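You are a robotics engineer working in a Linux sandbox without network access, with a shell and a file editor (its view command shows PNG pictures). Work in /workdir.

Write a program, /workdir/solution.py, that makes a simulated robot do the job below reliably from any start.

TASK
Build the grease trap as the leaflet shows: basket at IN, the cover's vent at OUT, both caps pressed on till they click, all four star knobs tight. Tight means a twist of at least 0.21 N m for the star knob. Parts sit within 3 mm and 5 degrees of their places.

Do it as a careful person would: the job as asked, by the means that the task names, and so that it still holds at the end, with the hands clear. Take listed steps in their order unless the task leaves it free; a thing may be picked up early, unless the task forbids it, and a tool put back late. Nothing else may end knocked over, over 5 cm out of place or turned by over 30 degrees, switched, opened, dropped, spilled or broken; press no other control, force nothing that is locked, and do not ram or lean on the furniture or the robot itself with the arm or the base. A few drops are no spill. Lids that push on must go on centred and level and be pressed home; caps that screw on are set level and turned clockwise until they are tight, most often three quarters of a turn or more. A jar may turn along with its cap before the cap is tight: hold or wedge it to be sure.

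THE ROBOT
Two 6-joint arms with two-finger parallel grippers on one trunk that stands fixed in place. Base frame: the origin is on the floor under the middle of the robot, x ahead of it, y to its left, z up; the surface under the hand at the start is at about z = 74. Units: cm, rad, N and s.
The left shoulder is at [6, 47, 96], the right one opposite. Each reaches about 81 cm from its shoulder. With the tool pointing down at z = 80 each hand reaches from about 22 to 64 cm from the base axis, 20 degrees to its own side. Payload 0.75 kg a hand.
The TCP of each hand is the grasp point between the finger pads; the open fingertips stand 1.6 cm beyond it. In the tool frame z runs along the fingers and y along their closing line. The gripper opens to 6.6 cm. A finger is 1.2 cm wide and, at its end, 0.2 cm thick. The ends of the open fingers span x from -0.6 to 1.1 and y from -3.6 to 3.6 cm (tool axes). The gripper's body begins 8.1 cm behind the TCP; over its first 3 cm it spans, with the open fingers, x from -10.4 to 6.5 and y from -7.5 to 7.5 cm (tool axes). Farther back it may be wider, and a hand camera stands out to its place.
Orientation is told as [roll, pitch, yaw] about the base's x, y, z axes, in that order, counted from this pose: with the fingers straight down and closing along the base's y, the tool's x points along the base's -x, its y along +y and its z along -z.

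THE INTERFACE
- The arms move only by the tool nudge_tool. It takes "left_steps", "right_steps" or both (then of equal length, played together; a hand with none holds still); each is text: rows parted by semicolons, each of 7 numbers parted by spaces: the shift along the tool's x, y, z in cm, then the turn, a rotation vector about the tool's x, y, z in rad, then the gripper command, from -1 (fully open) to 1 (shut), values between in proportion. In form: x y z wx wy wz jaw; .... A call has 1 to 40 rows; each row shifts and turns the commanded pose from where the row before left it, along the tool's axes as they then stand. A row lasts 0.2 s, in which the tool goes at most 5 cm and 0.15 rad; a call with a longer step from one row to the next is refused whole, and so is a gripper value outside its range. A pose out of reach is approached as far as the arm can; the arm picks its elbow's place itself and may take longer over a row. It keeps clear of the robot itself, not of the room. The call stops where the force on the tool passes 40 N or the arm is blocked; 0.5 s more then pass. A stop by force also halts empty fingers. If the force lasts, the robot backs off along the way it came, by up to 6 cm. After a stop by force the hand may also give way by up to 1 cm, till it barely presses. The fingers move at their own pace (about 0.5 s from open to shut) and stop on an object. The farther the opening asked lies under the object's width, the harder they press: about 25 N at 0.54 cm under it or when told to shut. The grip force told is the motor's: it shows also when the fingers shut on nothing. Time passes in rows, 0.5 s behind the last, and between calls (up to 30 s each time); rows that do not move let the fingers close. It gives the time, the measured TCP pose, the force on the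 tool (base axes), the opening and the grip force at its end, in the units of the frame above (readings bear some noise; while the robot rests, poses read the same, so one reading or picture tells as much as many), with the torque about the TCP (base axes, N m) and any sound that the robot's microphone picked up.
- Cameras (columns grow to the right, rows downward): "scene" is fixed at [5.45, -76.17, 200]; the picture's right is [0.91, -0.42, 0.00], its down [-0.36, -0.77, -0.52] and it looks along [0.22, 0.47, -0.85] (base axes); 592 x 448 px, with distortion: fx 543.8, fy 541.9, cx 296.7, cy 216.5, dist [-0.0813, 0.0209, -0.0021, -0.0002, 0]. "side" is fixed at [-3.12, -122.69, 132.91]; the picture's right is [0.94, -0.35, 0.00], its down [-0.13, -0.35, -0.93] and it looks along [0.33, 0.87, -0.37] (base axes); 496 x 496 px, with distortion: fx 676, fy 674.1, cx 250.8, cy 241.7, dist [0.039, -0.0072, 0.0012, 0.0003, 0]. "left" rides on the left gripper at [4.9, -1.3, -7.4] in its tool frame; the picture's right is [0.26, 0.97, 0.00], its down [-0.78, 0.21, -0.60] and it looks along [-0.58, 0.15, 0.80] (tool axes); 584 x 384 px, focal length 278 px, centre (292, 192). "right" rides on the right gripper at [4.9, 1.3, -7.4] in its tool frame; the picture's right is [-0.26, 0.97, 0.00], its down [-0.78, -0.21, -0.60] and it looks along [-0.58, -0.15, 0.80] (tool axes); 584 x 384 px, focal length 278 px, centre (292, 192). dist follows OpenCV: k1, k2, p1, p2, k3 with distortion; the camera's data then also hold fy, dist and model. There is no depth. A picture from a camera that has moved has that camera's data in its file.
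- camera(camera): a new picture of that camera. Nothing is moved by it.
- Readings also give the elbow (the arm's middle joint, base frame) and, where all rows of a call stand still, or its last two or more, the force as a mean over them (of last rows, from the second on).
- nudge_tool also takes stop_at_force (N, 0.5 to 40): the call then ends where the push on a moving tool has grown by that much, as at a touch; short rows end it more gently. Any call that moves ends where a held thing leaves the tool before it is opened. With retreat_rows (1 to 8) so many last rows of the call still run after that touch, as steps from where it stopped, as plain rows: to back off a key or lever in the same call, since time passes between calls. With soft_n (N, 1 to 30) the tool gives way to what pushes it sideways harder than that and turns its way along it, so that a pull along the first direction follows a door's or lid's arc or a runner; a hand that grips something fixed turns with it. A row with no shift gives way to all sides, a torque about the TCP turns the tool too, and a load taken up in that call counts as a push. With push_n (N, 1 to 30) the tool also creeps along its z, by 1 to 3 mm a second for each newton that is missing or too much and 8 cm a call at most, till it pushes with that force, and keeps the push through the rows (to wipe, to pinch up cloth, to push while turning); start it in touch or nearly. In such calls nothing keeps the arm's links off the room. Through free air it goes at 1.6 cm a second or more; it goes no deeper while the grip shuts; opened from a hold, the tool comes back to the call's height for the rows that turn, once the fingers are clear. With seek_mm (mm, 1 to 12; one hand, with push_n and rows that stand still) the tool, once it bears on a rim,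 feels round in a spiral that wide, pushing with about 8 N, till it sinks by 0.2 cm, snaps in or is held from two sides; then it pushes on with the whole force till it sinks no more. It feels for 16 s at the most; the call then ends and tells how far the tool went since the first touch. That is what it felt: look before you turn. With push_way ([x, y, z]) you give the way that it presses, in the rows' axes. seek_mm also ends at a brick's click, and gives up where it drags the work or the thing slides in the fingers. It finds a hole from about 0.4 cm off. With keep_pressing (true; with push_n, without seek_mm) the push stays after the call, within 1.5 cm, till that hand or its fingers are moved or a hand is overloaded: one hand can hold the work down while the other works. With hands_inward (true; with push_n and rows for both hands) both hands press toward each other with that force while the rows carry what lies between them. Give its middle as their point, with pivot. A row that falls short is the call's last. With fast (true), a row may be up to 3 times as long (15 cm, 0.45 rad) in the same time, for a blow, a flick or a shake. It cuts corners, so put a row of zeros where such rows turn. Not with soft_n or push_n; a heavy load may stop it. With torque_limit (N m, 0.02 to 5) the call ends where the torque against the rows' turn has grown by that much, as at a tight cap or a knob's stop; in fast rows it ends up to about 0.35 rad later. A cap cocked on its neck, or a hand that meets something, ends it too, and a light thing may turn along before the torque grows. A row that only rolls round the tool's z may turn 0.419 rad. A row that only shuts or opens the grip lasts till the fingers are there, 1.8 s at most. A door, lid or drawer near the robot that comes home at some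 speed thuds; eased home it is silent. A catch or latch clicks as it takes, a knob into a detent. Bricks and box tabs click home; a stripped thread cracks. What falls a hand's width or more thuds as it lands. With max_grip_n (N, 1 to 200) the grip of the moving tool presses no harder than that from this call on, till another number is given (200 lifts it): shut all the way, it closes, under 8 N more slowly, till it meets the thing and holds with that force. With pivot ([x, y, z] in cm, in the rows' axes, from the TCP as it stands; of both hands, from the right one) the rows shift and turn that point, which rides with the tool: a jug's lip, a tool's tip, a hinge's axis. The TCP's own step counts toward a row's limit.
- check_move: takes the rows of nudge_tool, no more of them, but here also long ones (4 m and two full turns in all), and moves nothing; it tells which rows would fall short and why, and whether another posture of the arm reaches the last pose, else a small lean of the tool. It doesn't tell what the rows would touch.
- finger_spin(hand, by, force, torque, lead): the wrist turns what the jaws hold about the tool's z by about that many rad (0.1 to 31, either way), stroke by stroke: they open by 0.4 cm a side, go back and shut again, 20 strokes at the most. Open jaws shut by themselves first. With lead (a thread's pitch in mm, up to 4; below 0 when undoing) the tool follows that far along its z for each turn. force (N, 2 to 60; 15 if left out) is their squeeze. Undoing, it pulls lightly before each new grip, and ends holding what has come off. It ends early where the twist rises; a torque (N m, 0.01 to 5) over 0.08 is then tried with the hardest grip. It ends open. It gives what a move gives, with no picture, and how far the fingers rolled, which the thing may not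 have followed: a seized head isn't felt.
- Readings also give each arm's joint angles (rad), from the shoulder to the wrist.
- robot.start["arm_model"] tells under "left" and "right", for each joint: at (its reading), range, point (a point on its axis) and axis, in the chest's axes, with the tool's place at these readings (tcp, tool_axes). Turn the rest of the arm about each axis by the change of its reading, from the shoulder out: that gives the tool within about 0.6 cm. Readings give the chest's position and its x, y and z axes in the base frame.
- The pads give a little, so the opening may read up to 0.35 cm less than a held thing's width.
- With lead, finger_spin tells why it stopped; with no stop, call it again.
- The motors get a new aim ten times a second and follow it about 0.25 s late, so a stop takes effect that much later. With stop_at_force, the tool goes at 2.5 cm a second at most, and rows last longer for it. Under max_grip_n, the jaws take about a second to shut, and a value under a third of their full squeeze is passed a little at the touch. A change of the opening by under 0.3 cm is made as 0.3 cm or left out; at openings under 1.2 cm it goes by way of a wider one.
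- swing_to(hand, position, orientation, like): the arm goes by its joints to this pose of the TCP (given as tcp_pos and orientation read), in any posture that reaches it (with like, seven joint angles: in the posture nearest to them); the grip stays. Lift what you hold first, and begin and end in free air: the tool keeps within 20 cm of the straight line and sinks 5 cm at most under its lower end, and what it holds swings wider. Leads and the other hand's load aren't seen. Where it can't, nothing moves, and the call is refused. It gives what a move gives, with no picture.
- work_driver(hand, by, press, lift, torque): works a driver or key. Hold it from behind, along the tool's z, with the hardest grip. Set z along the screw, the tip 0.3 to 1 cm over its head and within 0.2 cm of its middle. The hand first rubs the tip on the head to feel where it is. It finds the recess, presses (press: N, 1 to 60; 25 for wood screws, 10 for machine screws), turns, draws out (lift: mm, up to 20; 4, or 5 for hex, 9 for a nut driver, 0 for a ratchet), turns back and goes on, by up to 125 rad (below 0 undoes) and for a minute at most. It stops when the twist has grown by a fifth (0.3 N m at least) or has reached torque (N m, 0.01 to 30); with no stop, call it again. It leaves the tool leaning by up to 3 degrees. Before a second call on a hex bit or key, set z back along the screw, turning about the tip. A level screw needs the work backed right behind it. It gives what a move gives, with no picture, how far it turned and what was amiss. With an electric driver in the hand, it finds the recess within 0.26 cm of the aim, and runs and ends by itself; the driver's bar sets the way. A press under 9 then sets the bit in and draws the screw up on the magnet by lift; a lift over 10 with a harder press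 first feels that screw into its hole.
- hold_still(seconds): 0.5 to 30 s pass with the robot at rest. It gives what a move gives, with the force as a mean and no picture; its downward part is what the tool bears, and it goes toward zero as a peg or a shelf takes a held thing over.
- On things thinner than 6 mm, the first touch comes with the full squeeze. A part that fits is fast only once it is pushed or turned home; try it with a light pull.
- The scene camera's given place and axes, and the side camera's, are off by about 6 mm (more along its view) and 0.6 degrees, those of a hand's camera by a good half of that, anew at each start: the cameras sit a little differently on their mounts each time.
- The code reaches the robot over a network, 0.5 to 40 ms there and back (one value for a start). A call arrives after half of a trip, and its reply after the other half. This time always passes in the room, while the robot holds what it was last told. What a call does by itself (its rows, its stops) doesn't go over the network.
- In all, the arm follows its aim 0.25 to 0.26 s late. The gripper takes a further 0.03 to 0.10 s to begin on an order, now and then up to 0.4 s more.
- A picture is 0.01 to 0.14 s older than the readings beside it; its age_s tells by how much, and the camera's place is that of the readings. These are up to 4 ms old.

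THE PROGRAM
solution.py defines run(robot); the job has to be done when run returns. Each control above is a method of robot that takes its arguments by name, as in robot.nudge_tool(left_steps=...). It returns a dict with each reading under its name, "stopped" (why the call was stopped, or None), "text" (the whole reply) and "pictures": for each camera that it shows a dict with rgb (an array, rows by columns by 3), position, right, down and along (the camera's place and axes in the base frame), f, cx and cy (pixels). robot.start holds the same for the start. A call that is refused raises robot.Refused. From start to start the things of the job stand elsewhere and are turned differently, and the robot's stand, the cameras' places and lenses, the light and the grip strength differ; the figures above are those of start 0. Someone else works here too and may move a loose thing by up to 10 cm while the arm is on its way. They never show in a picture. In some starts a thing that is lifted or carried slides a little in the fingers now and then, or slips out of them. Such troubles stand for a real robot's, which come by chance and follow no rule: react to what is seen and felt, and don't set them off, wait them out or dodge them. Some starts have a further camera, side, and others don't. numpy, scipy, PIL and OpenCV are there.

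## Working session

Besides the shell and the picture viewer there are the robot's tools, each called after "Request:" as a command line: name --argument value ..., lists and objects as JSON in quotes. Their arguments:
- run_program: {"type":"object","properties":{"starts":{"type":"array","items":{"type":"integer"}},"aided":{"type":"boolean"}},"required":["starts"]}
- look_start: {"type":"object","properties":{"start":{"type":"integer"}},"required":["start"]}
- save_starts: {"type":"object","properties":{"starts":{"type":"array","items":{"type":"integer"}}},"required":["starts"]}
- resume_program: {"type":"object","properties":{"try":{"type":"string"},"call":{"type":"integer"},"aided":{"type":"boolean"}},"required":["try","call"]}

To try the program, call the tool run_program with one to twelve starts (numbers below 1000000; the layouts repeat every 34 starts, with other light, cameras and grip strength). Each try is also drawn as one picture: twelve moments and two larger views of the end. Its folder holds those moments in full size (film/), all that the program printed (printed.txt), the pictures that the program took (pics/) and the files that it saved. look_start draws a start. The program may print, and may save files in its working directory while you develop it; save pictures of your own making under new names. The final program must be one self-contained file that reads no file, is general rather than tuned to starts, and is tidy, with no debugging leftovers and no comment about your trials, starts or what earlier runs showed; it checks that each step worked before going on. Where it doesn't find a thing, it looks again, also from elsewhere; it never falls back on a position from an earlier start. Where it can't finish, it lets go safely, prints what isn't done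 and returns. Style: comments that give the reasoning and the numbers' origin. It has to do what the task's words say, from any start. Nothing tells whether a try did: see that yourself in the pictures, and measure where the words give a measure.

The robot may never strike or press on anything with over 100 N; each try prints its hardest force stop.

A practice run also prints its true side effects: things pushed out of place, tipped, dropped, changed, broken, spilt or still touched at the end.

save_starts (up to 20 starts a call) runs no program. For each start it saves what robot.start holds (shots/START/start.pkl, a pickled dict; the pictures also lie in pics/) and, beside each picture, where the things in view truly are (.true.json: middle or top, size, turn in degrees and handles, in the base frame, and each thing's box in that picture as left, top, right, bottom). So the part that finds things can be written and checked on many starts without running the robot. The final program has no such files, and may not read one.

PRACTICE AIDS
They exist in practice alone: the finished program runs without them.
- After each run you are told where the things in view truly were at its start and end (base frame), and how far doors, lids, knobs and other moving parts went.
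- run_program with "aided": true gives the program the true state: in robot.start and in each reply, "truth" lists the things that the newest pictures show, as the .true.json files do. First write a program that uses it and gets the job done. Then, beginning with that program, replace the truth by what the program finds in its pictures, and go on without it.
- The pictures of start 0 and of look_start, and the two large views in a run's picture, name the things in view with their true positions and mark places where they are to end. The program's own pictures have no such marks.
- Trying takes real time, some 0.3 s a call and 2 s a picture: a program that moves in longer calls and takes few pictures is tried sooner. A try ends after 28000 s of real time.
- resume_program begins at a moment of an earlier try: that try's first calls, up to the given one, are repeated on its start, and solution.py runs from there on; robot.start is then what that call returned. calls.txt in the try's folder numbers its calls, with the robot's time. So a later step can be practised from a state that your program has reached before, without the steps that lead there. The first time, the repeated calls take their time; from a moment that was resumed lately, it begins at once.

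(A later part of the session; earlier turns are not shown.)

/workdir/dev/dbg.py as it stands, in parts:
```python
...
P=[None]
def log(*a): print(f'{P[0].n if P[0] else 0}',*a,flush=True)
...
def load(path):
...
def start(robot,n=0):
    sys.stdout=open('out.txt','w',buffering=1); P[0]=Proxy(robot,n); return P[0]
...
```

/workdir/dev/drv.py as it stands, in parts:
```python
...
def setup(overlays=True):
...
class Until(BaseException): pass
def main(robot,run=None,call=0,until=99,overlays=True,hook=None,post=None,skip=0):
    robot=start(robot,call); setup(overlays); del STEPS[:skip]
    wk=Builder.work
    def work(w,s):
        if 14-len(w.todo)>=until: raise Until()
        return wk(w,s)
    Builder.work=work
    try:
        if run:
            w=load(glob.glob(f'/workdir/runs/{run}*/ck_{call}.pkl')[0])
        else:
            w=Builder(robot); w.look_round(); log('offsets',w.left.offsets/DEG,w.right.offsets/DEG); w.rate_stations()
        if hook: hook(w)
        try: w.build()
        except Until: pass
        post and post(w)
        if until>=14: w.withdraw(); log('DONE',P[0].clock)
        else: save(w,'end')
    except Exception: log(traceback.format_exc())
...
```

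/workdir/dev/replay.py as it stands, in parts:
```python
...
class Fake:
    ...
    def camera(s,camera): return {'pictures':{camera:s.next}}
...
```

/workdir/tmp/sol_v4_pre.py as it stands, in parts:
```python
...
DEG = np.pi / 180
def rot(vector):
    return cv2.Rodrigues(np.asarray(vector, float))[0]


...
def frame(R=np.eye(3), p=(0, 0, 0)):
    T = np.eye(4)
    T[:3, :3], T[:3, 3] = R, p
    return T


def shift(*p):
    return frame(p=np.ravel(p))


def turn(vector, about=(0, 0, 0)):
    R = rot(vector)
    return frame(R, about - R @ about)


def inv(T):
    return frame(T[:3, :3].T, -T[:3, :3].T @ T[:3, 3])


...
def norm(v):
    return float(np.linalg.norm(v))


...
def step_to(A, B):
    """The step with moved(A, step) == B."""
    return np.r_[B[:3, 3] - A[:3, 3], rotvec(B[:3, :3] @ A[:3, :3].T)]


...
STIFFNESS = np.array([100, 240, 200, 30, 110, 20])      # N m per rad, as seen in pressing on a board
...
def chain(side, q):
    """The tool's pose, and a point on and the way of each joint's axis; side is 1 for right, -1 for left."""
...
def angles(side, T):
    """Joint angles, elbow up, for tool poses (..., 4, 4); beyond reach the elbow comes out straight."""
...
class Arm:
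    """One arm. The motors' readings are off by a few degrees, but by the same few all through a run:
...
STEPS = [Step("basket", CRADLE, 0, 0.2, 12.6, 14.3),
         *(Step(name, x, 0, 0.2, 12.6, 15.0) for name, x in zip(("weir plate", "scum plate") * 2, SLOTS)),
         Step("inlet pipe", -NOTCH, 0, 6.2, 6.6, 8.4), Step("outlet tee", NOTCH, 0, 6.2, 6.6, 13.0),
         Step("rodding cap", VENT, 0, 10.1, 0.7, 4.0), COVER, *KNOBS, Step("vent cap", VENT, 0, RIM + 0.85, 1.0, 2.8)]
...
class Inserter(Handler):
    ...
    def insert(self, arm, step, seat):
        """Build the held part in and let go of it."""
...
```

```bash
cd /workdir; cat tmp/mk.py; cat > solution.py <<'E'
def run(robot):
    print(robot.start["text"])
    for c in ("left","scene"):
        r=robot.camera(camera=c)
    r=robot.hold_still(seconds=0.5)
    print(r["text"])
E
```

```text
import sys
# usage: mk.py "args of main"
open('/workdir/solution.py','w').write(f'''import os
os.environ['OMP_NUM_THREADS']=os.environ['OPENBLAS_NUM_THREADS']='1'
import sys; sys.path.insert(0,'/workdir/dev')
from drv import *
def run(robot):
    main(robot,{sys.argv[1] if len(sys.argv)>1 else ''})
''')
```

Request:
resume_program --try "053_start269" --call 686 --aided true

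```text
start 269: the program ran to its end; ended at 1488 s after 3 calls; force stops 0; side effects: gt lid is still touched; picture: runs/054_start269/film.png
truly, at the start (base frame, cm): grease trap tank middle [54.2, -5.2, 81.2], turned -86.0 degrees; strainer basket middle [72.5, -42.8, 80.5], turned 149.0 degrees; weir plate middle [61.3, -23.1, 80.9], turned -89.0 degrees; scum plate middle [61.4, -30.3, 80.9], turned -89.0 degrees; weir plate middle [61.3, -26.7, 80.9], turned -89.0 degrees; scum plate middle [61.4, -33.9, 80.9], turned -89.0 degrees; inlet pipe middle [44.8, -25.8, 79.2], turned -89.0 degrees; outlet tee middle [45.1, -55.0, 76.3], turned -42.0 degrees; grease trap cover middle [69.0, 27.9, 76.8], turned 107.0 degrees; rodding cap middle [40.5, 25.3, 75.9], turned 76.0 degrees; star knob middle [48.3, 47.0, 74.8], turned 42.0 degrees; star knob middle [38.3, 42.0, 75.2], turned -96.0 degrees; star knob middle [46.9, 37.7, 75.6], turned 106.0 degrees; star knob middle [40.1, 36.4, 75.6], turned 50.0 degrees; vent cap middle [44.5, 19.0, 75.6], turned 180.0 degrees
truly, at the end (base frame, cm): grease trap tank middle [46.8, 0.7, 81.2], turned -57.0 degrees; strainer basket middle [42.1, 8.0, 80.3], turned -57.0 degrees; weir plate middle [44.5, 4.1, 80.5], turned 123.0 degrees; scum plate middle [49.3, -3.3, 80.5], turned 123.0 degrees; weir plate middle [47.7, -0.9, 80.5], turned 123.0 degrees; scum plate middle [46.1, 1.6, 80.5], turned 123.0 degrees; inlet pipe middle [39.9, 11.6, 83.6], turned 123.0 degrees; outlet tee middle [53.1, -9.1, 81.2], turned -57.0 degrees; grease trap cover middle [46.9, 0.7, 89.1], turned -57.0 degrees; rodding cap middle [52.0, -7.3, 85.4], turned 91.0 degrees; star knob middle [48.3, 47.0,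 74.8], turned 42.0 degrees; star knob middle [38.3, 42.0, 75.2], turned -96.0 degrees; star knob middle [48.9, 13.9, 88.3], turned 24.0 degrees; star knob middle [40.1, 36.4, 75.6], turned 50.0 degrees; vent cap middle [44.5, 19.0, 75.6], turned 180.0 degrees; lid board middle [55.0, 30.0, 74.4], turned -90.0 degrees
clock: 1486.9
left_tcp_pos: [45.36, -0.26, 90.37]
left_orientation: [-0.168, -0.574, -1.052]
left_ft_force: [16.4, -18.6, -12.2]
left_torque: [-0.07, 0.07, 0.02]
left_opening: 4.45
left_gripper_force: 0.5
left_joint angles: [0.777, 0.665, 0.0, 1.211, 0.44, 0.799, -0.559]
left_elbow: [22.52, 30.69, 115.91]
right_tcp_pos: [24.83, -70.31, 104.82]
right_orientation: [-0.016, -0.244, -0.859]
right_ft_force: [0.4, -1.2, -1.3]
right_torque: [-0.03, 0.04, 0.03]
right_opening: 6.55
right_gripper_force: 0.1
right_joint angles: [-0.885, -0.354, 0.0, 1.991, -0.01, 1.26, -0.023]
right_elbow: [2.9, -43.3, 126.2]
left joints allow a turn about the tool's z of: [2.443, -3.491]
chest position: [0.01, 0.01, 96.0]
chest axes: [[1.0, 0.0, -0.0001], [0.0, 1.0, 0.0001], [0.0001, -0.0001, 1.0]]
clock: 1488.0
left_tcp_pos: [45.34, -0.22, 90.38]
left_orientation: [-0.168, -0.574, -1.052]
left_ft_force: [15.7, -18.2, -12.9]
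left_mean force: [16.21, -17.93, -12.24]
left_torque: [-0.06, 0.09, 0.02]
left_opening: 4.45
left_gripper_force: 0.4
left_joint angles: [0.777, 0.665, 0.0, 1.211, 0.44, 0.801, -0.559]
left_elbow: [22.52, 30.69, 115.91]
right_tcp_pos: [24.83, -70.31, 104.83]
right_orientation: [-0.016, -0.246, -0.859]
right_ft_force: [0.6, -1.2, -1.1]
right_mean force: [0.56, -0.72, -0.62]
right_torque: [-0.05, 0.03, 0.0]
right_opening: 6.55
right_gripper_force: 0.1
right_joint angles: [-0.885, -0.354, 0.0, 1.991, -0.01, 1.26, -0.023]
right_elbow: [2.9, -43.3, 126.2]
chest position: [0.01, 0.0, 96.0]
chest axes: [[1.0, 0.0, -0.0002], [0.0, 1.0, 0.0001], [0.0002, -0.0001, 1.0]]
```

```bash
cd /workdir; ls runs/054_start269/pics runs/054_start269/film; python - <<'E'
import cv2,glob,numpy as np
ps=sorted(glob.glob('runs/054_start269/pics/*left.png'))[-1]; a=cv2.imread(ps)
ps=sorted(glob.glob('runs/054_start269/pics/*scene.png'))[-1]; b=cv2.imread(ps)
a=cv2.resize(a,None,fx=1.8,fy=1.8,interpolation=cv2.INTER_CUBIC)
cv2.imwrite('tmp/a.png',a)
E
```

```text
runs/054_start269/film:
00_0s.png
01_38s.png
02_88s.png
03_151s.png
04_239s.png
05_346s.png
06_540s.png
07_744s.png
08_969s.png
09_1139s.png
10_1337s.png
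11_1488s.png

runs/054_start269/pics:
744_left.json
744_left.png
745_scene.json
745_scene.png
```

View /workdir/tmp/a.png

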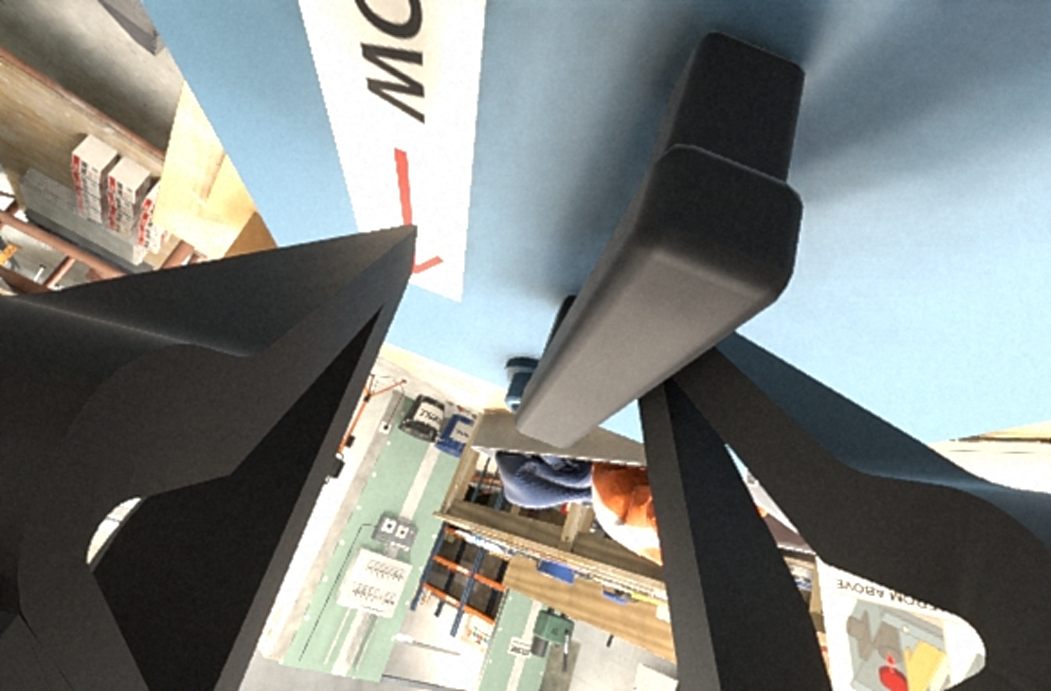

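View /workdir/runs/054_start269/film.png

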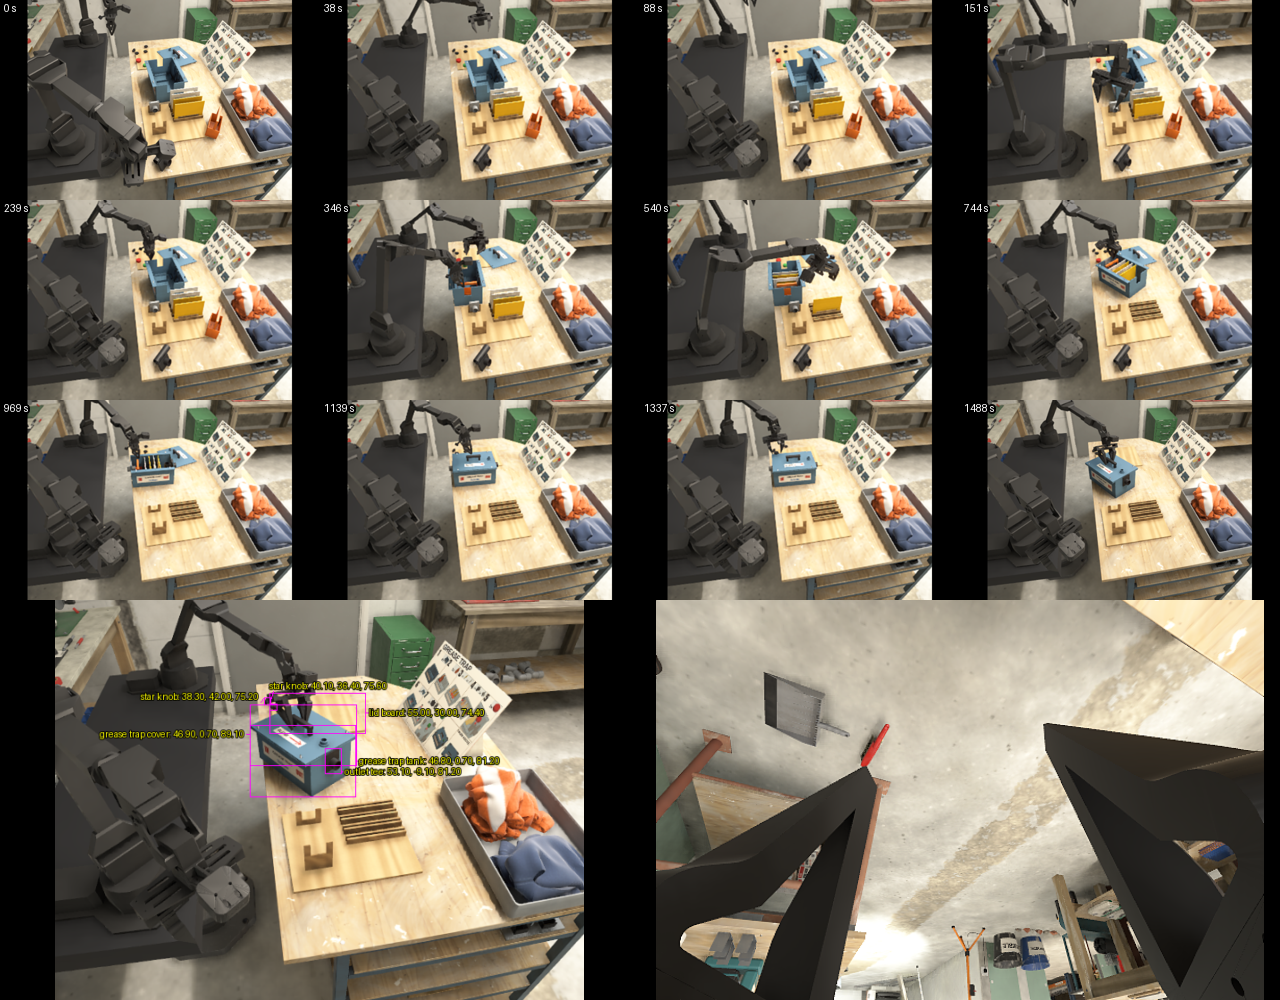

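```bash
cd /workdir; cp -r dev tmp/dev_bak10; cat >> dev/drv.py <<'E'
def cmdlab(w=None):
    """Log the true commanded pose beside the believed one."""
    out=open('cmd.pkl','wb'); C={}
    snd=Arm.send
    def send(a,rows,**o):
        c=C.get(a.name)
        r=snd(a,rows,**o)
        if not r or 'push_n' in o: C[a.name]=None
        elif c is not None:
            for row in rows: c=c@frame(rot(np.array(row[3:])),row[:3])
            C[a.name]=c
        return r
    Arm.send=send
    fo=Arm.follow
    def follow(a,path,pace=3.0,bound=False,**o):
        if a.name not in C: C[a.name]=a.read
        d=dict(n=P[0].n,arm=a.name,held=a.held and a.held.name,bound=bound,pace=pace,by=sys._getframe(1).f_code.co_name,q0=a.q-a.offsets,lag0=a.lag,C0=C[a.name],goal=path[-1]-a.offsets,steps=len(path))
        r=fo(a,path,pace,bound,**o)
        d.update(q1=a.q-a.offsets,lag1=a.lag,C1=C[a.name],ok=r,force=a.force,torque=a.torque); pickle.dump(d,out); out.flush()
        return r
    Arm.follow=follow
    g=Arm.grip
    def grip(a,o):
        T=a.tool; j=a.jaw; g(a,o)
        if j==0 and o>0: log('  spring',(inv(T)@a.tool)[:3,3],sys._getframe(1).f_code.co_name)
    Arm.grip=grip
E
python - <<'E'
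import re
s=open('/workdir/dev/drv.py').read()
s=s.replace("def main(robot,run=None,call=0,until=99,overlays=True,hook=None,post=None,skip=0):\n    robot=start(robot,call); setup(overlays); del STEPS[:skip]","def main(robot,run=None,call=0,until=99,overlays=True,hook=None,post=None,skip=0,pre=None):\n    robot=start(robot,call); setup(overlays); del STEPS[:skip]; pre and pre()")
open('/workdir/dev/drv.py','w').write(s)
E
python tmp/mk.py "until=3,pre=cmdlab"
```

```text
(no output)
```

Request:
run_program --starts '[252,269,248,254]' --aided true

```text
start 252: the program ran to its end; ended at 452 s after 194 calls; force stops 0; side effects: none; picture: runs/055_start252/film.png
truly, at the start (base frame, cm): grease trap tank middle [45.8, -1.7, 81.2], turned -102.0 degrees; strainer basket middle [64.7, -45.4, 80.7], turned -107.0 degrees; weir plate middle [57.1, -23.0, 80.9], turned -91.0 degrees; scum plate middle [57.0, -30.2, 80.9], turned -91.0 degrees; weir plate middle [57.1, -26.6, 80.9], turned -91.0 degrees; scum plate middle [57.0, -33.8, 80.9], turned -91.0 degrees; inlet pipe middle [40.6, -25.3, 79.2], turned -91.0 degrees; outlet tee middle [46.9, -53.1, 76.8], turned 33.0 degrees; grease trap cover middle [60.3, 28.8, 76.8], turned 166.0 degrees; rodding cap middle [37.5, 25.5, 75.9], turned 180.0 degrees; star knob middle [42.5, 41.0, 75.6], turned 180.0 degrees; star knob middle [33.0, 41.0, 75.1], turned -90.0 degrees; star knob middle [42.5, 34.4, 75.6], turned 180.0 degrees; star knob middle [34.2, 31.1, 75.6], turned -73.0 degrees; vent cap middle [36.1, 16.7, 75.6], turned -72.0 degrees
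truly, at the end (base frame, cm): grease trap tank middle [41.1, -4.4, 81.2], turned 101.0 degrees; strainer basket middle [42.9, -12.5, 80.3], turned -79.0 degrees; weir plate middle [42.0, -8.3, 80.5], turned -79.0 degrees; scum plate middle [57.0, -30.2, 80.9], turned -91.0 degrees; weir plate middle [57.1, -26.6, 80.9], turned -91.0 degrees; scum plate middle [41.2, -5.5, 80.5], turned -79.0 degrees; inlet pipe middle [40.6, -25.3, 79.2], turned -91.0 degrees; outlet tee middle [46.9, -53.1, 76.8], turned 33.0 degrees; grease trap cover middle [60.3, 28.8, 76.8], turned 166.0 degrees; rodding cap middle [37.5, 25.5, 75.9], turned 180.0 degrees; star knob middle [42.5, 41.0, 75.6], turned 180.0 degrees; star knob middle [33.0, 41.0, 75.1], turned -90.0 degrees; star knob middle [42.5, 34.4, 75.6], turned 180.0 degrees; star knob middle [34.2, 31.1, 75.6], turned -73.0 degrees; vent cap middle [36.1, 16.7, 75.6], turned -72.0 degrees; lid board middle [50.0, 30.0, 74.4], turned -90.0 degrees

start 269: the program ran to its end; ended at 493 s after 222 calls; force stops 0; side effects: none; picture: runs/055_start269/film.png
truly, at the start (base frame, cm): grease trap tank middle [54.2, -5.2, 81.2], turned -86.0 degrees; strainer basket middle [72.5, -42.8, 80.5], turned 149.0 degrees; weir plate middle [61.3, -23.1, 80.9], turned -89.0 degrees; scum plate middle [61.4, -30.3, 80.9], turned -89.0 degrees; weir plate middle [61.3, -26.7, 80.9], turned -89.0 degrees; scum plate middle [61.4, -33.9, 80.9], turned -89.0 degrees; inlet pipe middle [44.8, -25.8, 79.2], turned -89.0 degrees; outlet tee middle [45.1, -55.0, 76.3], turned -42.0 degrees; grease trap cover middle [69.0, 27.9, 76.8], turned 107.0 degrees; rodding cap middle [40.5, 25.3, 75.9], turned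 76.0 degrees; star knob middle [48.3, 47.0, 74.8], turned 42.0 degrees; star knob middle [38.3, 42.0, 75.2], turned -96.0 degrees; star knob middle [46.9, 37.7, 75.6], turned 106.0 degrees; star knob middle [40.1, 36.4, 75.6], turned 50.0 degrees; vent cap middle [44.5, 19.0, 75.6], turned 180.0 degrees
truly, at the end (base frame, cm): grease trap tank middle [48.1, -3.2, 81.2], turned -49.0 degrees; strainer basket middle [42.7, 3.2, 80.3], turned 130.0 degrees; weir plate middle [45.6, -0.1, 80.5], turned -49.0 degrees; scum plate middle [61.4, -30.3, 80.9], turned -89.0 degrees; weir plate middle [61.3, -26.7, 80.9], turned -89.0 degrees; scum plate middle [47.4, -2.4, 80.5], turned -49.0 degrees; inlet pipe middle [44.8, -25.8, 79.2], turned -89.0 degrees; outlet tee middle [45.1, -55.0, 76.3], turned -42.0 degrees; grease trap cover middle [69.0, 27.9, 76.8], turned 107.0 degrees; rodding cap middle [40.5, 25.3, 75.9], turned 76.0 degrees; star knob middle [48.3, 47.0, 74.8], turned 42.0 degrees; star knob middle [38.3, 42.0, 75.2], turned -96.0 degrees; star knob middle [46.9, 37.7, 75.6], turned 106.0 degrees; star knob middle [40.1, 36.4, 75.6], turned 50.0 degrees; vent cap middle [44.5, 19.0, 75.6], turned 180.0 degrees; trap parts board middle [53.9, -33.7, 79.1], turned -89.0 degrees

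start 248: the program ran to its end; ended at 414 s after 179 calls; force stops 0; side effects: none; picture: runs/055_start248/film.png
truly, at the start (base frame, cm): grease trap tank middle [48.5, 7.3, 81.2], turned 86.0 degrees; strainer basket middle [60.6, -37.9, 80.6], turned 37.0 degrees; weir plate middle [52.5, -13.4, 80.9], turned -90.0 degrees; scum plate middle [52.5, -20.6, 80.9], turned -90.0 degrees; weir plate middle [52.5, -17.0, 80.9], turned -90.0 degrees; scum plate middle [52.5, -24.2, 80.9], turned -90.0 degrees; inlet pipe middle [36.0, -15.9, 79.2], turned -90.0 degrees; outlet tee middle [32.9, -37.9, 77.1], turned -50.0 degrees; grease trap cover middle [50.5, 40.0, 76.8], turned -90.0 degrees; rodding cap middle [32.5, 35.5, 75.9], turned 180.0 degrees; star knob middle [36.2, 51.6, 75.6], turned 88.0 degrees; star knob middle [38.8, 58.9, 74.8], turned -1.0 degrees; star knob middle [37.5, 44.4, 75.6], turned 180.0 degrees; star knob middle [30.5, 48.8, 75.6], turned -2.0 degrees; vent cap middle [36.6, 27.9, 75.6], turned -92.0 degrees; trap parts board middle [45.0, -23.9, 79.1], turned -90.0 degrees
truly, at the end (base frame, cm): grease trap tank middle [38.9, 0.5, 81.2], turned 0.0 degrees; strainer basket middle [30.3, 0.6, 80.3], turned -179.0 degrees; weir plate middle [52.5, -13.4, 80.9], turned -90.0 degrees; scum plate middle [52.5, -20.6, 80.9], turned -90.0 degrees; weir plate middle [34.9, 0.5, 80.5], turned 0.0 degrees; scum plate middle [37.7, 0.6, 80.5], turned 0.0 degrees; inlet pipe middle [36.0, -15.9, 79.2], turned -90.0 degrees; outlet tee middle [33.0, -37.9, 77.1], turned -50.0 degrees; grease trap cover middle [50.5, 40.0, 76.8], turned -90.0 degrees; rodding cap middle [32.5, 35.5, 75.9], turned 180.0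 degrees; star knob middle [36.2, 51.6, 75.6], turned 88.0 degrees; star knob middle [38.8, 58.9, 74.8], turned -1.0 degrees; star knob middle [37.5, 44.4, 75.6], turned 180.0 degrees; star knob middle [30.5, 48.8, 75.6], turned -2.0 degrees; vent cap middle [36.6, 27.9, 75.6], turned -92.0 degrees; trap parts board middle [45.0, -23.9, 79.1], turned -90.0 degrees

start 254: the program ran to its end; ended at 384 s after 168 calls; force stops 0; side effects: none; picture: runs/055_start254/film.png
truly, at the start (base frame, cm): grease trap tank middle [44.8, 5.1, 81.2], turned -86.0 degrees; strainer basket middle [59.9, -35.8, 80.7], turned -142.0 degrees; weir plate middle [52.5, -13.4, 80.9], turned -90.0 degrees; scum plate middle [52.5, -20.6, 80.9], turned -90.0 degrees; weir plate middle [52.5, -17.0, 80.9], turned -90.0 degrees; scum plate middle [52.5, -24.2, 80.9], turned -90.0 degrees; inlet pipe middle [36.0, -15.9, 79.2], turned -90.0 degrees; outlet tee middle [28.8, -35.4, 76.8], turned 92.0 degrees; grease trap cover middle [50.5, 40.0, 76.8], turned -90.0 degrees; rodding cap middle [32.5, 35.5, 75.9], turned -180.0 degrees; star knob middle [36.3, 59.4, 74.8], turned -79.0 degrees; star knob middle [29.7, 58.6, 74.8], turned 66.0 degrees; star knob middle [36.6, 47.5, 75.6], turned 176.0 degrees; star knob middle [29.3, 44.1, 75.6], turned -38.0 degrees; vent cap middle [31.5, 28.4, 75.6], turned 179.0 degrees; trap parts board middle [45.0, -23.9, 79.1], turned -90.0 degrees
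truly, at the end (base frame, cm): grease trap tank middle [37.9, 2.0, 81.2], turned -10.0 degrees; strainer basket middle [29.4, 3.6, 80.3], turned -10.0 degrees; weir plate middle [52.5, -13.4, 80.9], turned -90.0 degrees; scum plate middle [52.5, -20.6, 80.9], turned -90.0 degrees; weir plate middle [33.9, 2.8, 80.5], turned -10.0 degrees; scum plate middle [36.9, 2.3, 80.5], turned -10.0 degrees; inlet pipe middle [36.0, -15.9, 79.2], turned -90.0 degrees; outlet tee middle [28.8, -35.4, 76.8], turned 92.0 degrees; grease trap cover middle [50.5, 40.0, 76.8], turned -90.0 degrees; rodding cap middle [32.5, 35.5, 75.9], turned -180.0 degrees; star knob middle [36.3, 59.4, 74.8], turned -79.0 degrees; star knob middle [29.7, 58.6, 74.8], turned 66.0 degrees; star knob middle [36.6, 47.5, 75.6], turned 176.0 degrees; star knob middle [29.3, 44.1, 75.6], turned -38.0 degrees; vent cap middle [31.5, 28.4, 75.6], turned 179.0 degrees; trap parts board middle [45.0, -23.9, 79.1], turned -90.0 degrees
```

```bash
cd /workdir; export OMP_NUM_THREADS=1; grep -h spring runs/055_*/out.txt | cut -c1-60 | paste - - -; cat > tmp/t121.py <<'E'
import sys; sys.path.insert(0,'dev')
from drv import *
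np.set_printoptions(precision=1,suppress=True,linewidth=200)
run=sys.argv[1]
for d in sorted(glob.glob(f'runs/{run}_*')):
    L=[]; f=open(d+'/cmd.pkl','rb')
    try:
        while 1: L.append(pickle.load(f))
    except EOFError: pass
    print(d,len(L))
    E=[];R=[]
    for k,x in enumerate(L):
        s=1 if x['arm']=='right' else -1
        if x['by']!='go': continue
        e=(chain(s,x['q1'])[0]-chain(s,x['goal'])[0])[:3,3]; dist=norm((chain(s,x['q0'])[0]-chain(s,x['goal'])[0])[:3,3]); E.append(norm(e))
        r0=r1=None
        if x['C0'] is not None and x['C1'] is not None:
            r0=1000*(angles(s,x['C0'])-x['q0']-x['lag0']); r1=1000*(angles(s,x['C1'])-x['q1']-x['lag1']); R.append(r1)
        if len(sys.argv)>2 and sys.argv[2] in d: print(x['n'],x['arm'][0],x['held'],'%.0f'%dist,e,r0,r1)
    print(' go errors: median %.2f p90 %.2f max %.2f'%(np.median(E),np.percentile(E,90),max(E)),'residual mean',np.mean(R,0),'sd',np.std(R,0))
E
python tmp/t121.py 055 252
```

```text
70   spring [ 0.04 -0.03 -0.01] release	104   spring [-0.15  0.16  0.02] release	139   spring [-0.   -0.08 -0.04] release
176   spring [-0.03  0.01 -0.03] release	73   spring [-0.16 -0.18  0.01] release	88   spring [0.02 0.07 0.03] release
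119   spring [-0.12  0.26 -0.24] release	154   spring [-0.09  0.08 -0.03] release	191   spring [-0.13  0.16 -0.2 ] release
71   spring [-0.37 -0.57 -0.  ] release	102   spring [-0.24  0.05 -0.13] release	135   spring [-0.14 -0.   -0.11] release
165   spring [-0.24  0.09 -0.  ] release	92   spring [ 0.02 -0.14 -0.  ] release	110   spring [ 0.01 -0.01 -0.  ] release
142   spring [-0.08 -0.04 -0.1 ] release	183   spring [-0.13  0.01  0.  ] release	219   spring [-0.08  0.01  0.04] release
runs/055_start248 97
 go errors: median 0.39 p90 1.19 max 2.11 residual mean [ 4.3 -8.  -4.2 -5.8 -1.7  4.2] sd [ 6.2  5.2  8.3 12.8  5.1  8.7]
runs/055_start252 109
3 r None 0 [-0.   0.  -0.3] [ 0.9  6.4 -3.2 -5.   1.3  0.3] [-0.7 -0.2 -7.8 -1.5  2.9 -2.2]
4 l None 65 [ 0.2  0.3 -1.6] [ 13.5  -1.8 -25.2 -23.2   6.2  13.7] [  2.5 -12.3   2.   -1.8  -8.8   1.1]
6 l None 14 [-0.1 -0.1  0.3] [  2.5 -13.7   6.1   0.   -9.8  -1.3] [ 0.8 -2.2  0.5 -1.9 -2.1 -0.7]
9 l None 13 [-0.2 -0.2 -0.4] [ 2.2 -1.1  1.2 -1.6 -3.1  1.4] [-1.3 -9.6 -0.2  3.6  0.7  2.4]
11 l None 10 [-0.   0.2  0.2] [-1.  -8.  -2.7  4.4  0.4  2.4] [ -0.8   1.7  -2.7   7.2  -2.1 -14.3]
14 l None 25 [ 0.1 -0.2 -0.5] [ -1.4   4.   -3.2   8.7  -2.9 -14.4] [ 3.8 -7.6 -6.2 -7.3  1.8 -4.9]
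16 l None 14 [-0.1 -0.   0.3] [ 4.8 -8.9 -2.5 -5.7 -1.9 -4.1] [ 3.1 -2.2 -2.4 -8.4 -7.   4.4]
18 l None 54 [-0.4 -0.5 -0.9] [ 3.6 -1.9 -2.2 -7.7 -7.9  2.7] [ 22.3 -10.2 -26.6 -27.   -2.2  24.1]
19 r None 64 [ 0.2  0.1 -1.4] [-0.7 -0.2 -7.8 -1.5  2.9 -2.2] [ -7.4 -29.3  16.1  25.4  -5.8  -8.2]
21 r None 15 [-0.4 -0.3  0.2] [ -9.1 -33.6  25.8  24.3 -10.1 -11.5] [ -8.4 -14.6 -12.5  22.3 -12.6  -9.7]
24 r None 8 [-0.2 -0.1 -0.2] [ -0.4 -16.3  -6.3  15.   -6.5   4.5] [-3.5 -7.1 -9.4 25.9 10.7 -5.6]
27 r None 10 [ 0.  -0.1 -0.5] [ -3.8 -12.4  -0.5  28.3   8.   -8.7] [ -5.4 -12.3 -26.2  21.7  10.2 -10.5]
30 r None 26 [-0.2 -0.1 -0.1] [ -1.  -15.6 -20.   18.6  10.8  -4.1] [  1.1 -24.4 -20.8  11.7   3.5  -5.2]
32 r None 22 [-0.1 -0.1  0. ] [  2.9 -24.2 -21.8  12.    4.   -3.7] [ -5.4 -12.6 -14.6  21.7   7.5  -5.7]
34 r None 43 [-0.4 -0.1 -0. ] [ -5.6 -18.9  -4.4  20.7   2.6  -4.6] [-0.   9.4 -9.4  8.1  4.7 -4.1]
36 r None 23 [-0.  -0.  -0.7] [ 1.3  2.3 -2.3  4.7  4.4  0.4] [ -4.8  -7.6 -12.3  17.8   7.6  -7.8]
38 r None 31 [-0.2 -0.3 -0.1] [ -7.4 -11.4  -7.9  17.2   8.   -8.8] [  2.4  -1.3 -12.8  13.8   1.8  -1.5]
40 r None 24 [ 0.   0.1 -0.2] [  1.9 -10.5   2.1  12.3  -4.6  -1.4] [ -1.5 -16.2   0.8  17.2  -7.9   1.6]
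42 l None 22 [ 0.1  0.3 -0.2] [ 22.3 -10.2 -26.6 -27.   -2.2  24.1] [ 15.6  -9.3 -19.1 -16.7  -2.4  16.7]
44 l None 24 [ 0.1  0.1 -0.2] [ 13.2 -10.9 -15.9 -16.2  -2.2  14. ] [  7.4  -5.1  -8.3 -11.7  -2.6   8. ]
46 l None 30 [-0.1  0.1 -0.4] [  6.9  -6.1  -5.7 -11.1  -3.6   6.4] [ 10.5  -8.6 -23.4 -19.2   7.8   7.5]
48 l None 23 [-0.1 -0.1  0.1] [ 11.2 -10.6 -18.4 -18.    6.9   7.5] [  8.   -9.5  -1.6 -14.9  -8.9   1.1]
50 l None 23 [-0.  -0.1  0. ] [  8.6 -11.    1.5 -13.5  -8.3   0.7] [  6.9   0.7  -6.2 -13.3   3.9   7.1]
52 r None 21 [-0.3 -0.2 -0.5] [ -1.8 -27.8  20.5  16.2 -16.7   0.6] [  3.6 -15.7  -3.7  13.7  -0.9  -2.7]
54 r None 9 [-0.2  0.2  0.2] [  3.6 -24.6  12.5  12.1  -8.6  -2.5] [ -0.8 -13.5  -2.3  16.6  -4.7  -8.2]
56 l None 40 [-0.  -0.2 -0.3] [  6.8   0.1  -3.3 -12.9   1.2   5.8] [ 17.4  -7.4 -15.3 -24.7  -0.3  18.2]
57 r None 33 [-0.4 -0.1 -0.5] [ -0.8 -20.2   7.8  14.   -9.1  -4.8] [ -6.7 -14.3 -17.6  23.1   2.4  -8.2]
59 r None 13 [ 0.  -0.3  0.1] [ -5.8 -20.9  -6.   21.4  -1.2  -6.8] [ -1.7 -15.8 -16.2  19.8  -4.8  -6.7]
61 l None 0 [-0.1  0.  -0.1] [ 17.4  -7.4 -15.3 -24.7  -0.3  18.2] [ 19.   -7.1 -20.5 -23.2   4.4  21.4]
62 r None 24 [0.  0.2 0. ] [ -1.8 -19.7 -10.5  19.7  -6.7  -6.8] [  3.1 -10.5 -16.   18.7   5.4  -5.5]
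74 r None 21 [ 0.  -0.3  0.1] [  2.6 -25.4 -21.3  21.2   0.3   5.7] [ -1.6 -17.  -11.   26.8   0.5   1.6]
76 r None 14 [-0.1 -0.2 -0.2] [ -2.9 -22.   -1.6  26.9  -4.7  -0.9] [  5.  -14.1  -9.3  20.7   1.5   2.8]
78 l None 0 [ 0.2  0.1 -0. ] [ 19.   -7.1 -20.5 -23.2   4.4  21.4] [ 16.4 -14.5 -15.3 -23.1   4.   14.9]
79 r None 14 [-0.   0.3  0.3] [  3.1 -21.2   6.   20.6  -3.6  -2.1] [  1.4 -16.2  -1.1  16.2   2.2  -4.7]
89 r None 21 [ 0.1 -0.1 -0.3] [ -0.  -13.7 -11.9  19.8   2.2  -5.3] [ -3.6 -13.8 -21.3  19.5   5.6   1.7]
91 r None 13 [-0.   0.1 -0.1] [ -2.6 -19.8 -10.9  17.    2.    3.6] [ -1.9 -20.7 -21.8  14.3   5.2  -6.5]
93 r None 57 [-0.2  0.2 -0.9] [ -1.3 -24.1 -16.1  13.1   3.1  -3.8] [  5.2 -22.3   7.7  11.3 -13.7  -4.2]
100 l None 72 [ 0.   0.2 -2. ] [ 16.4 -14.5 -15.3 -23.1   4.   14.9] [ -0.4 -13.2   5.3   0.3   1.7  -6.4]
102 r basket 41 [-0.4 -0.1 -0.5] [  4.8 -21.6   5.6  11.4  -7.6  -5.1] [ -5.6 -15.  -23.3  20.7   9.5  -0.2]
122 l None 72 [-0.1  0.2 -0.6] [ -3.2 -15.9  12.1  -0.9   2.9  -9.1] [ 15.5  -7.  -13.2 -19.9  -1.6  12.8]
123 r None 23 [ 0.  -0.1 -0.1] [ -0.1 -23.8  -6.   23.   -2.2  -8.6] [ -2.6 -17.4  -0.4  22.6   1.1  -2.4]
125 r None 10 [-0.2 -0.2  0.1] [ -3.5 -25.5  13.   20.8  -4.6  -3.4] [  1.8 -13.8   4.2  17.6  -2.7   2.4]
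127 r None 14 [ 0.1  0.  -0.1] [  0.2 -22.2  19.6  16.5  -8.   -1.6] [  0.9 -21.6   4.2  18.7   1.2  -2.8]
137 l None 67 [-0.1  0.2 -1.7] [ 15.5  -7.  -13.2 -19.9  -1.6  12.8] [ 0.3 -8.5 -3.3 -5.3  2.3  1.1]
139 r weir plate 24 [-0.   0.1 -0. ] [  1.6 -25.8   1.3  19.9  -3.6  -5.7] [ -3.9 -31.2   0.1  21.4  -2.   -4.9]
157 l None 66 [-0.4 -0.1 -0.4] [ -1.2 -12.8   6.5  -6.1   1.2  -1.6] [ 19.3   0.5 -21.6 -22.7  -2.8  20. ]
158 r None 32 [-0.   0.1 -0.1] [  0.3 -25.7 -11.6  22.5   6.3  -9.6] [ -5.5 -11.3  -4.9  20.2   5.1 -11.5]
160 r None 9 [-0.1 -0.1  0.2] [ -6.  -19.8   8.   19.5  -0.8 -11.3] [ -4.9 -11.9  -3.4  22.9   4.9 -17.5]
162 r None 11 [ 0.1 -0.1 -0. ] [ -5.7 -15.5   1.6  22.1   2.5 -17.8] [  1.7 -17.8   8.1  20.2  -4.1 -10.9]
172 l None 63 [ 0.3  0.4 -1.6] [ 19.3   0.5 -21.6 -22.7  -2.8  20. ] [ -1.  -10.    1.8  -2.7  -3.7  -2.9]
174 r scum plate 34 [-0.3  0.3 -0.3] [ -1.1 -23.7   7.1  20.9  -5.3  -6.9] [-10.5 -27.9  -7.8  18.5   4.6  -3. ]
 go errors: median 0.34 p90 1.08 max 1.99 residual mean [  2.1 -11.8  -8.3   6.6   0.4  -0.4] sd [ 7.6  7.9  9.9 16.5  5.5  9.2]
runs/055_start254 89
 go errors: median 0.30 p90 0.69 max 1.96 residual mean [ 2.7 -9.6 -0.7 -7.5 -2.4  3.4] sd [ 5.1  5.7  8.5 10.4  4.6  7. ]
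runs/055_start269 128
 go errors: median 0.41 p90 1.37 max 1.86 residual mean [ -0.1 -15.1  -1.8   6.9  -2.   -0.5] sd [ 6.6  9.7  8.9 18.   5.8  9.8]
```

```bash
cd /workdir; export OMP_NUM_THREADS=1; cat > tmp/t122.py <<'E'
import sys; sys.path.insert(0,'dev')
from drv import *
from scipy.optimize import least_squares
np.set_printoptions(precision=1,suppress=True,linewidth=200)
G=[]
for d in sorted(glob.glob(f'runs/{sys.argv[1]}_*')):
    L=[]; f=open(d+'/cmd.pkl','rb')
    try:
        while 1: L.append(pickle.load(f))
    except EOFError: pass
    for arm in ('left','right'):
        s=1 if arm=='right' else -1
        X=[x for x in L if x['arm']==arm and x['C1'] is not None and not x['held'] and x['by']=='go']
        C=np.array([x['C1'] for x in X]); q=np.array([x['q1'] for x in X]); lag=np.array([x['lag1'] for x in X])
        def lever(q):
            T,p,a=chain(s,q); return np.cross(a,T[:3,3]-10*T[:3,2]-p)[:,2]/50
        lv=np.array([lever(k) for k in q])
        def res(v):
            D=shift(v[:3])@turn(v[3:6],about=(40,0,100))
            return (1000*(angles(s,D@C)-q-lag*v[12])-lv*v[6:12]).ravel()
        r=least_squares(res,np.r_[np.zeros(12),1.0],loss='soft_l1',f_scale=3)
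        print(d[-3:],arm[0],len(X),'D',r.x[:3],1000*r.x[3:6],'sag',r.x[7:11],'play x%.2f'%r.x[12],'sd',r.fun.reshape(-1,6).std(0),'mean',r.fun.reshape(-1,6).mean(0))
E
python tmp/t122.py 055
```

```text
248 l 22 D [0.3 0.1 0.8] [ -7.7 -15.7   2.3] sag [18.6 15.5 32.9 29.3] play x0.87 sd [2.7 3.1 3.2 2.5 3.2 3.6] mean [-0.3  0.2  0.1 -0.3 -0.4 -0. ]
248 r 22 D [0.1 0.1 1.3] [ 22.8 -15.   -1.3] sag [19.6 13.6 58.  37.3] play x0.88 sd [1.7 3.9 6.  2.4 3.8 3.8] mean [ 0.   0.8 -1.3  0.2 -1.1  1.5]
252 l 20 D [ 0.1 -0.1  1.2] [-19.4 -10.3   2.5] sag [18.3 14.1 56.8 38. ] play x0.83 sd [1.6 3.5 5.9 2.  3.8 3.1] mean [ 0.   0.8 -1.4 -0.2 -0.3  0.2]
252 r 28 D [ 0.3 -0.2 -0.2] [-12.6 -14.2  -2.2] sag [16.5 16.7 39.7 16. ] play x0.95 sd [2.8 4.5 6.6 2.6 3.9 4.3] mean [-0.1  0.4 -0.2 -0.3 -0.3 -0.9]
254 l 20 D [ 0.  -0.1  1. ] [-13.6 -12.5  -0.9] sag [21.8 10.3 14.6 20.6] play x1.06 sd [2.6 5.  7.  2.8 3.9 3.6] mean [ 0.2  0.9 -0.9  0.2 -0.2  0.1]
254 r 21 D [0.1 0.1 1.2] [ 20.2 -12.2  -0.2] sag [19.8 14.3 52.3 38.4] play x1.05 sd [2.4 4.3 5.4 3.4 3.9 4.2] mean [-0.1  1.3 -1.1 -0.2 -0.7 -0.1]
269 l 25 D [ 0.1 -0.1  1.1] [-18.6 -11.9   0. ] sag [20.4 13.9 36.5 49.2] play x1.01 sd [2.3 3.3 5.3 3.2 4.1 3.5] mean [-0.1  0.4  0.5  0.1 -0.1  1.2]
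269 r 30 D [ 0.2 -0.1 -0.2] [-14.9 -16.3  -1.2] sag [21.7 10.1 44.9 33.2] play x1.08 sd [2.4 4.7 5.9 2.9 4.2 4. ] mean [ 0.2  0.1  0.1 -0.3 -0.6  0.4]
```

```bash
cd /workdir; export OMP_NUM_THREADS=1; cat > tmp/t123.py <<'E'
import sys; sys.path.insert(0,'dev')
from drv import *
from scipy.optimize import least_squares
np.set_printoptions(precision=2,suppress=True,linewidth=200)
X=[]
for d in sorted(glob.glob(f'runs/{sys.argv[1]}_*')):
    f=open(d+'/cmd.pkl','rb')
    try:
        while 1:
            x=pickle.load(f)
            if x['by']=='go' and x['ok']: X.append(x)
    except EOFError: pass
def lever(s,q,back):
    T,p,a=chain(s,q); return np.cross(a,T[:3,3]-back*T[:3,2]-p)[:,2]
def errs(sag,back):
    E=[]
    for x in X:
        s=1 if x['arm']=='right' else -1
        a0,a1=x['q0']+x['lag0'],x['goal']+x['lag1']
        B0,B1=chain(s,a0)[0],chain(s,a1)[0]
        N0,N1=chain(s,a0+sag*lever(s,x['q0'],back))[0],chain(s,a1+sag*lever(s,x['goal'],back))[0]
        C1=N0@inv(B0)@B1
        e=step_to(chain(s,x['goal'])[0],chain(s,x['q1'])[0])+step_to(C1,N1)
        E.append(e)
    return np.array(E)
long=np.array([norm((chain(1,x['q0'])[0]-chain(1,x['goal'])[0])[:3,3])>40 for x in X])
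def rep(n,E):
    e=np.linalg.norm(E[:,:3],axis=1); r=np.linalg.norm(E[:,3:],axis=1)/DEG
    print(n,'all: med %.2f p90 %.2f max %.2f'%(np.median(e),np.percentile(e,90),e.max()),'| long: med %.2f max %.2f'%(np.median(e[long]),e[long].max()),'meanz %.2f minz %.2f'%(E[long,2].mean(),E[:,2].min()),'rot med %.2f max %.2f'%(np.median(r),r.max()))
rep('now',errs(np.zeros(6),0))
rep('fit',errs(np.array([0,19.5,13.5,45,33,0])/50000,10))
for F in (5,7,9): rep('wind%d'%F,errs(F/100/STIFFNESS,0))
for back in (0,10):
    r=least_squares(lambda v:(errs(np.r_[0,v,0]/50000,back)*[1,1,1,20,20,20]).ravel(),[19.5,13.5,45,33]); print(back,r.x); rep('opt',errs(np.r_[0,r.x,0]/50000,back))
E
python tmp/t123.py 055
```

```text
now all: med 0.36 p90 1.27 max 2.11 | long: med 1.18 max 2.11 meanz -1.05 minz -2.09 rot med 0.92 max 3.30
fit all: med 0.27 p90 0.46 max 0.75 | long: med 0.30 max 0.75 meanz 0.05 minz -0.65 rot med 0.40 max 0.99
wind5 all: med 0.35 p90 0.69 max 1.45 | long: med 0.47 max 1.45 meanz -0.11 minz -1.40 rot med 0.80 max 2.42
wind7 all: med 0.40 p90 0.79 max 1.50 | long: med 0.52 max 1.50 meanz 0.26 minz -1.21 rot med 0.95 max 2.58
wind9 all: med 0.50 p90 1.07 max 2.07 | long: med 0.81 max 2.07 meanz 0.64 minz -1.13 rot med 1.15 max 3.31
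0 [21.4   7.35 21.77 10.06]
opt all: med 0.29 p90 0.48 max 0.90 | long: med 0.32 max 0.90 meanz 0.00 minz -0.84 rot med 0.41 max 1.21
10 [21.99 10.04 37.86 20.91]
opt all: med 0.26 p90 0.45 max 0.76 | long: med 0.31 max 0.76 meanz 0.04 minz -0.66 rot med 0.39 max 0.97
```

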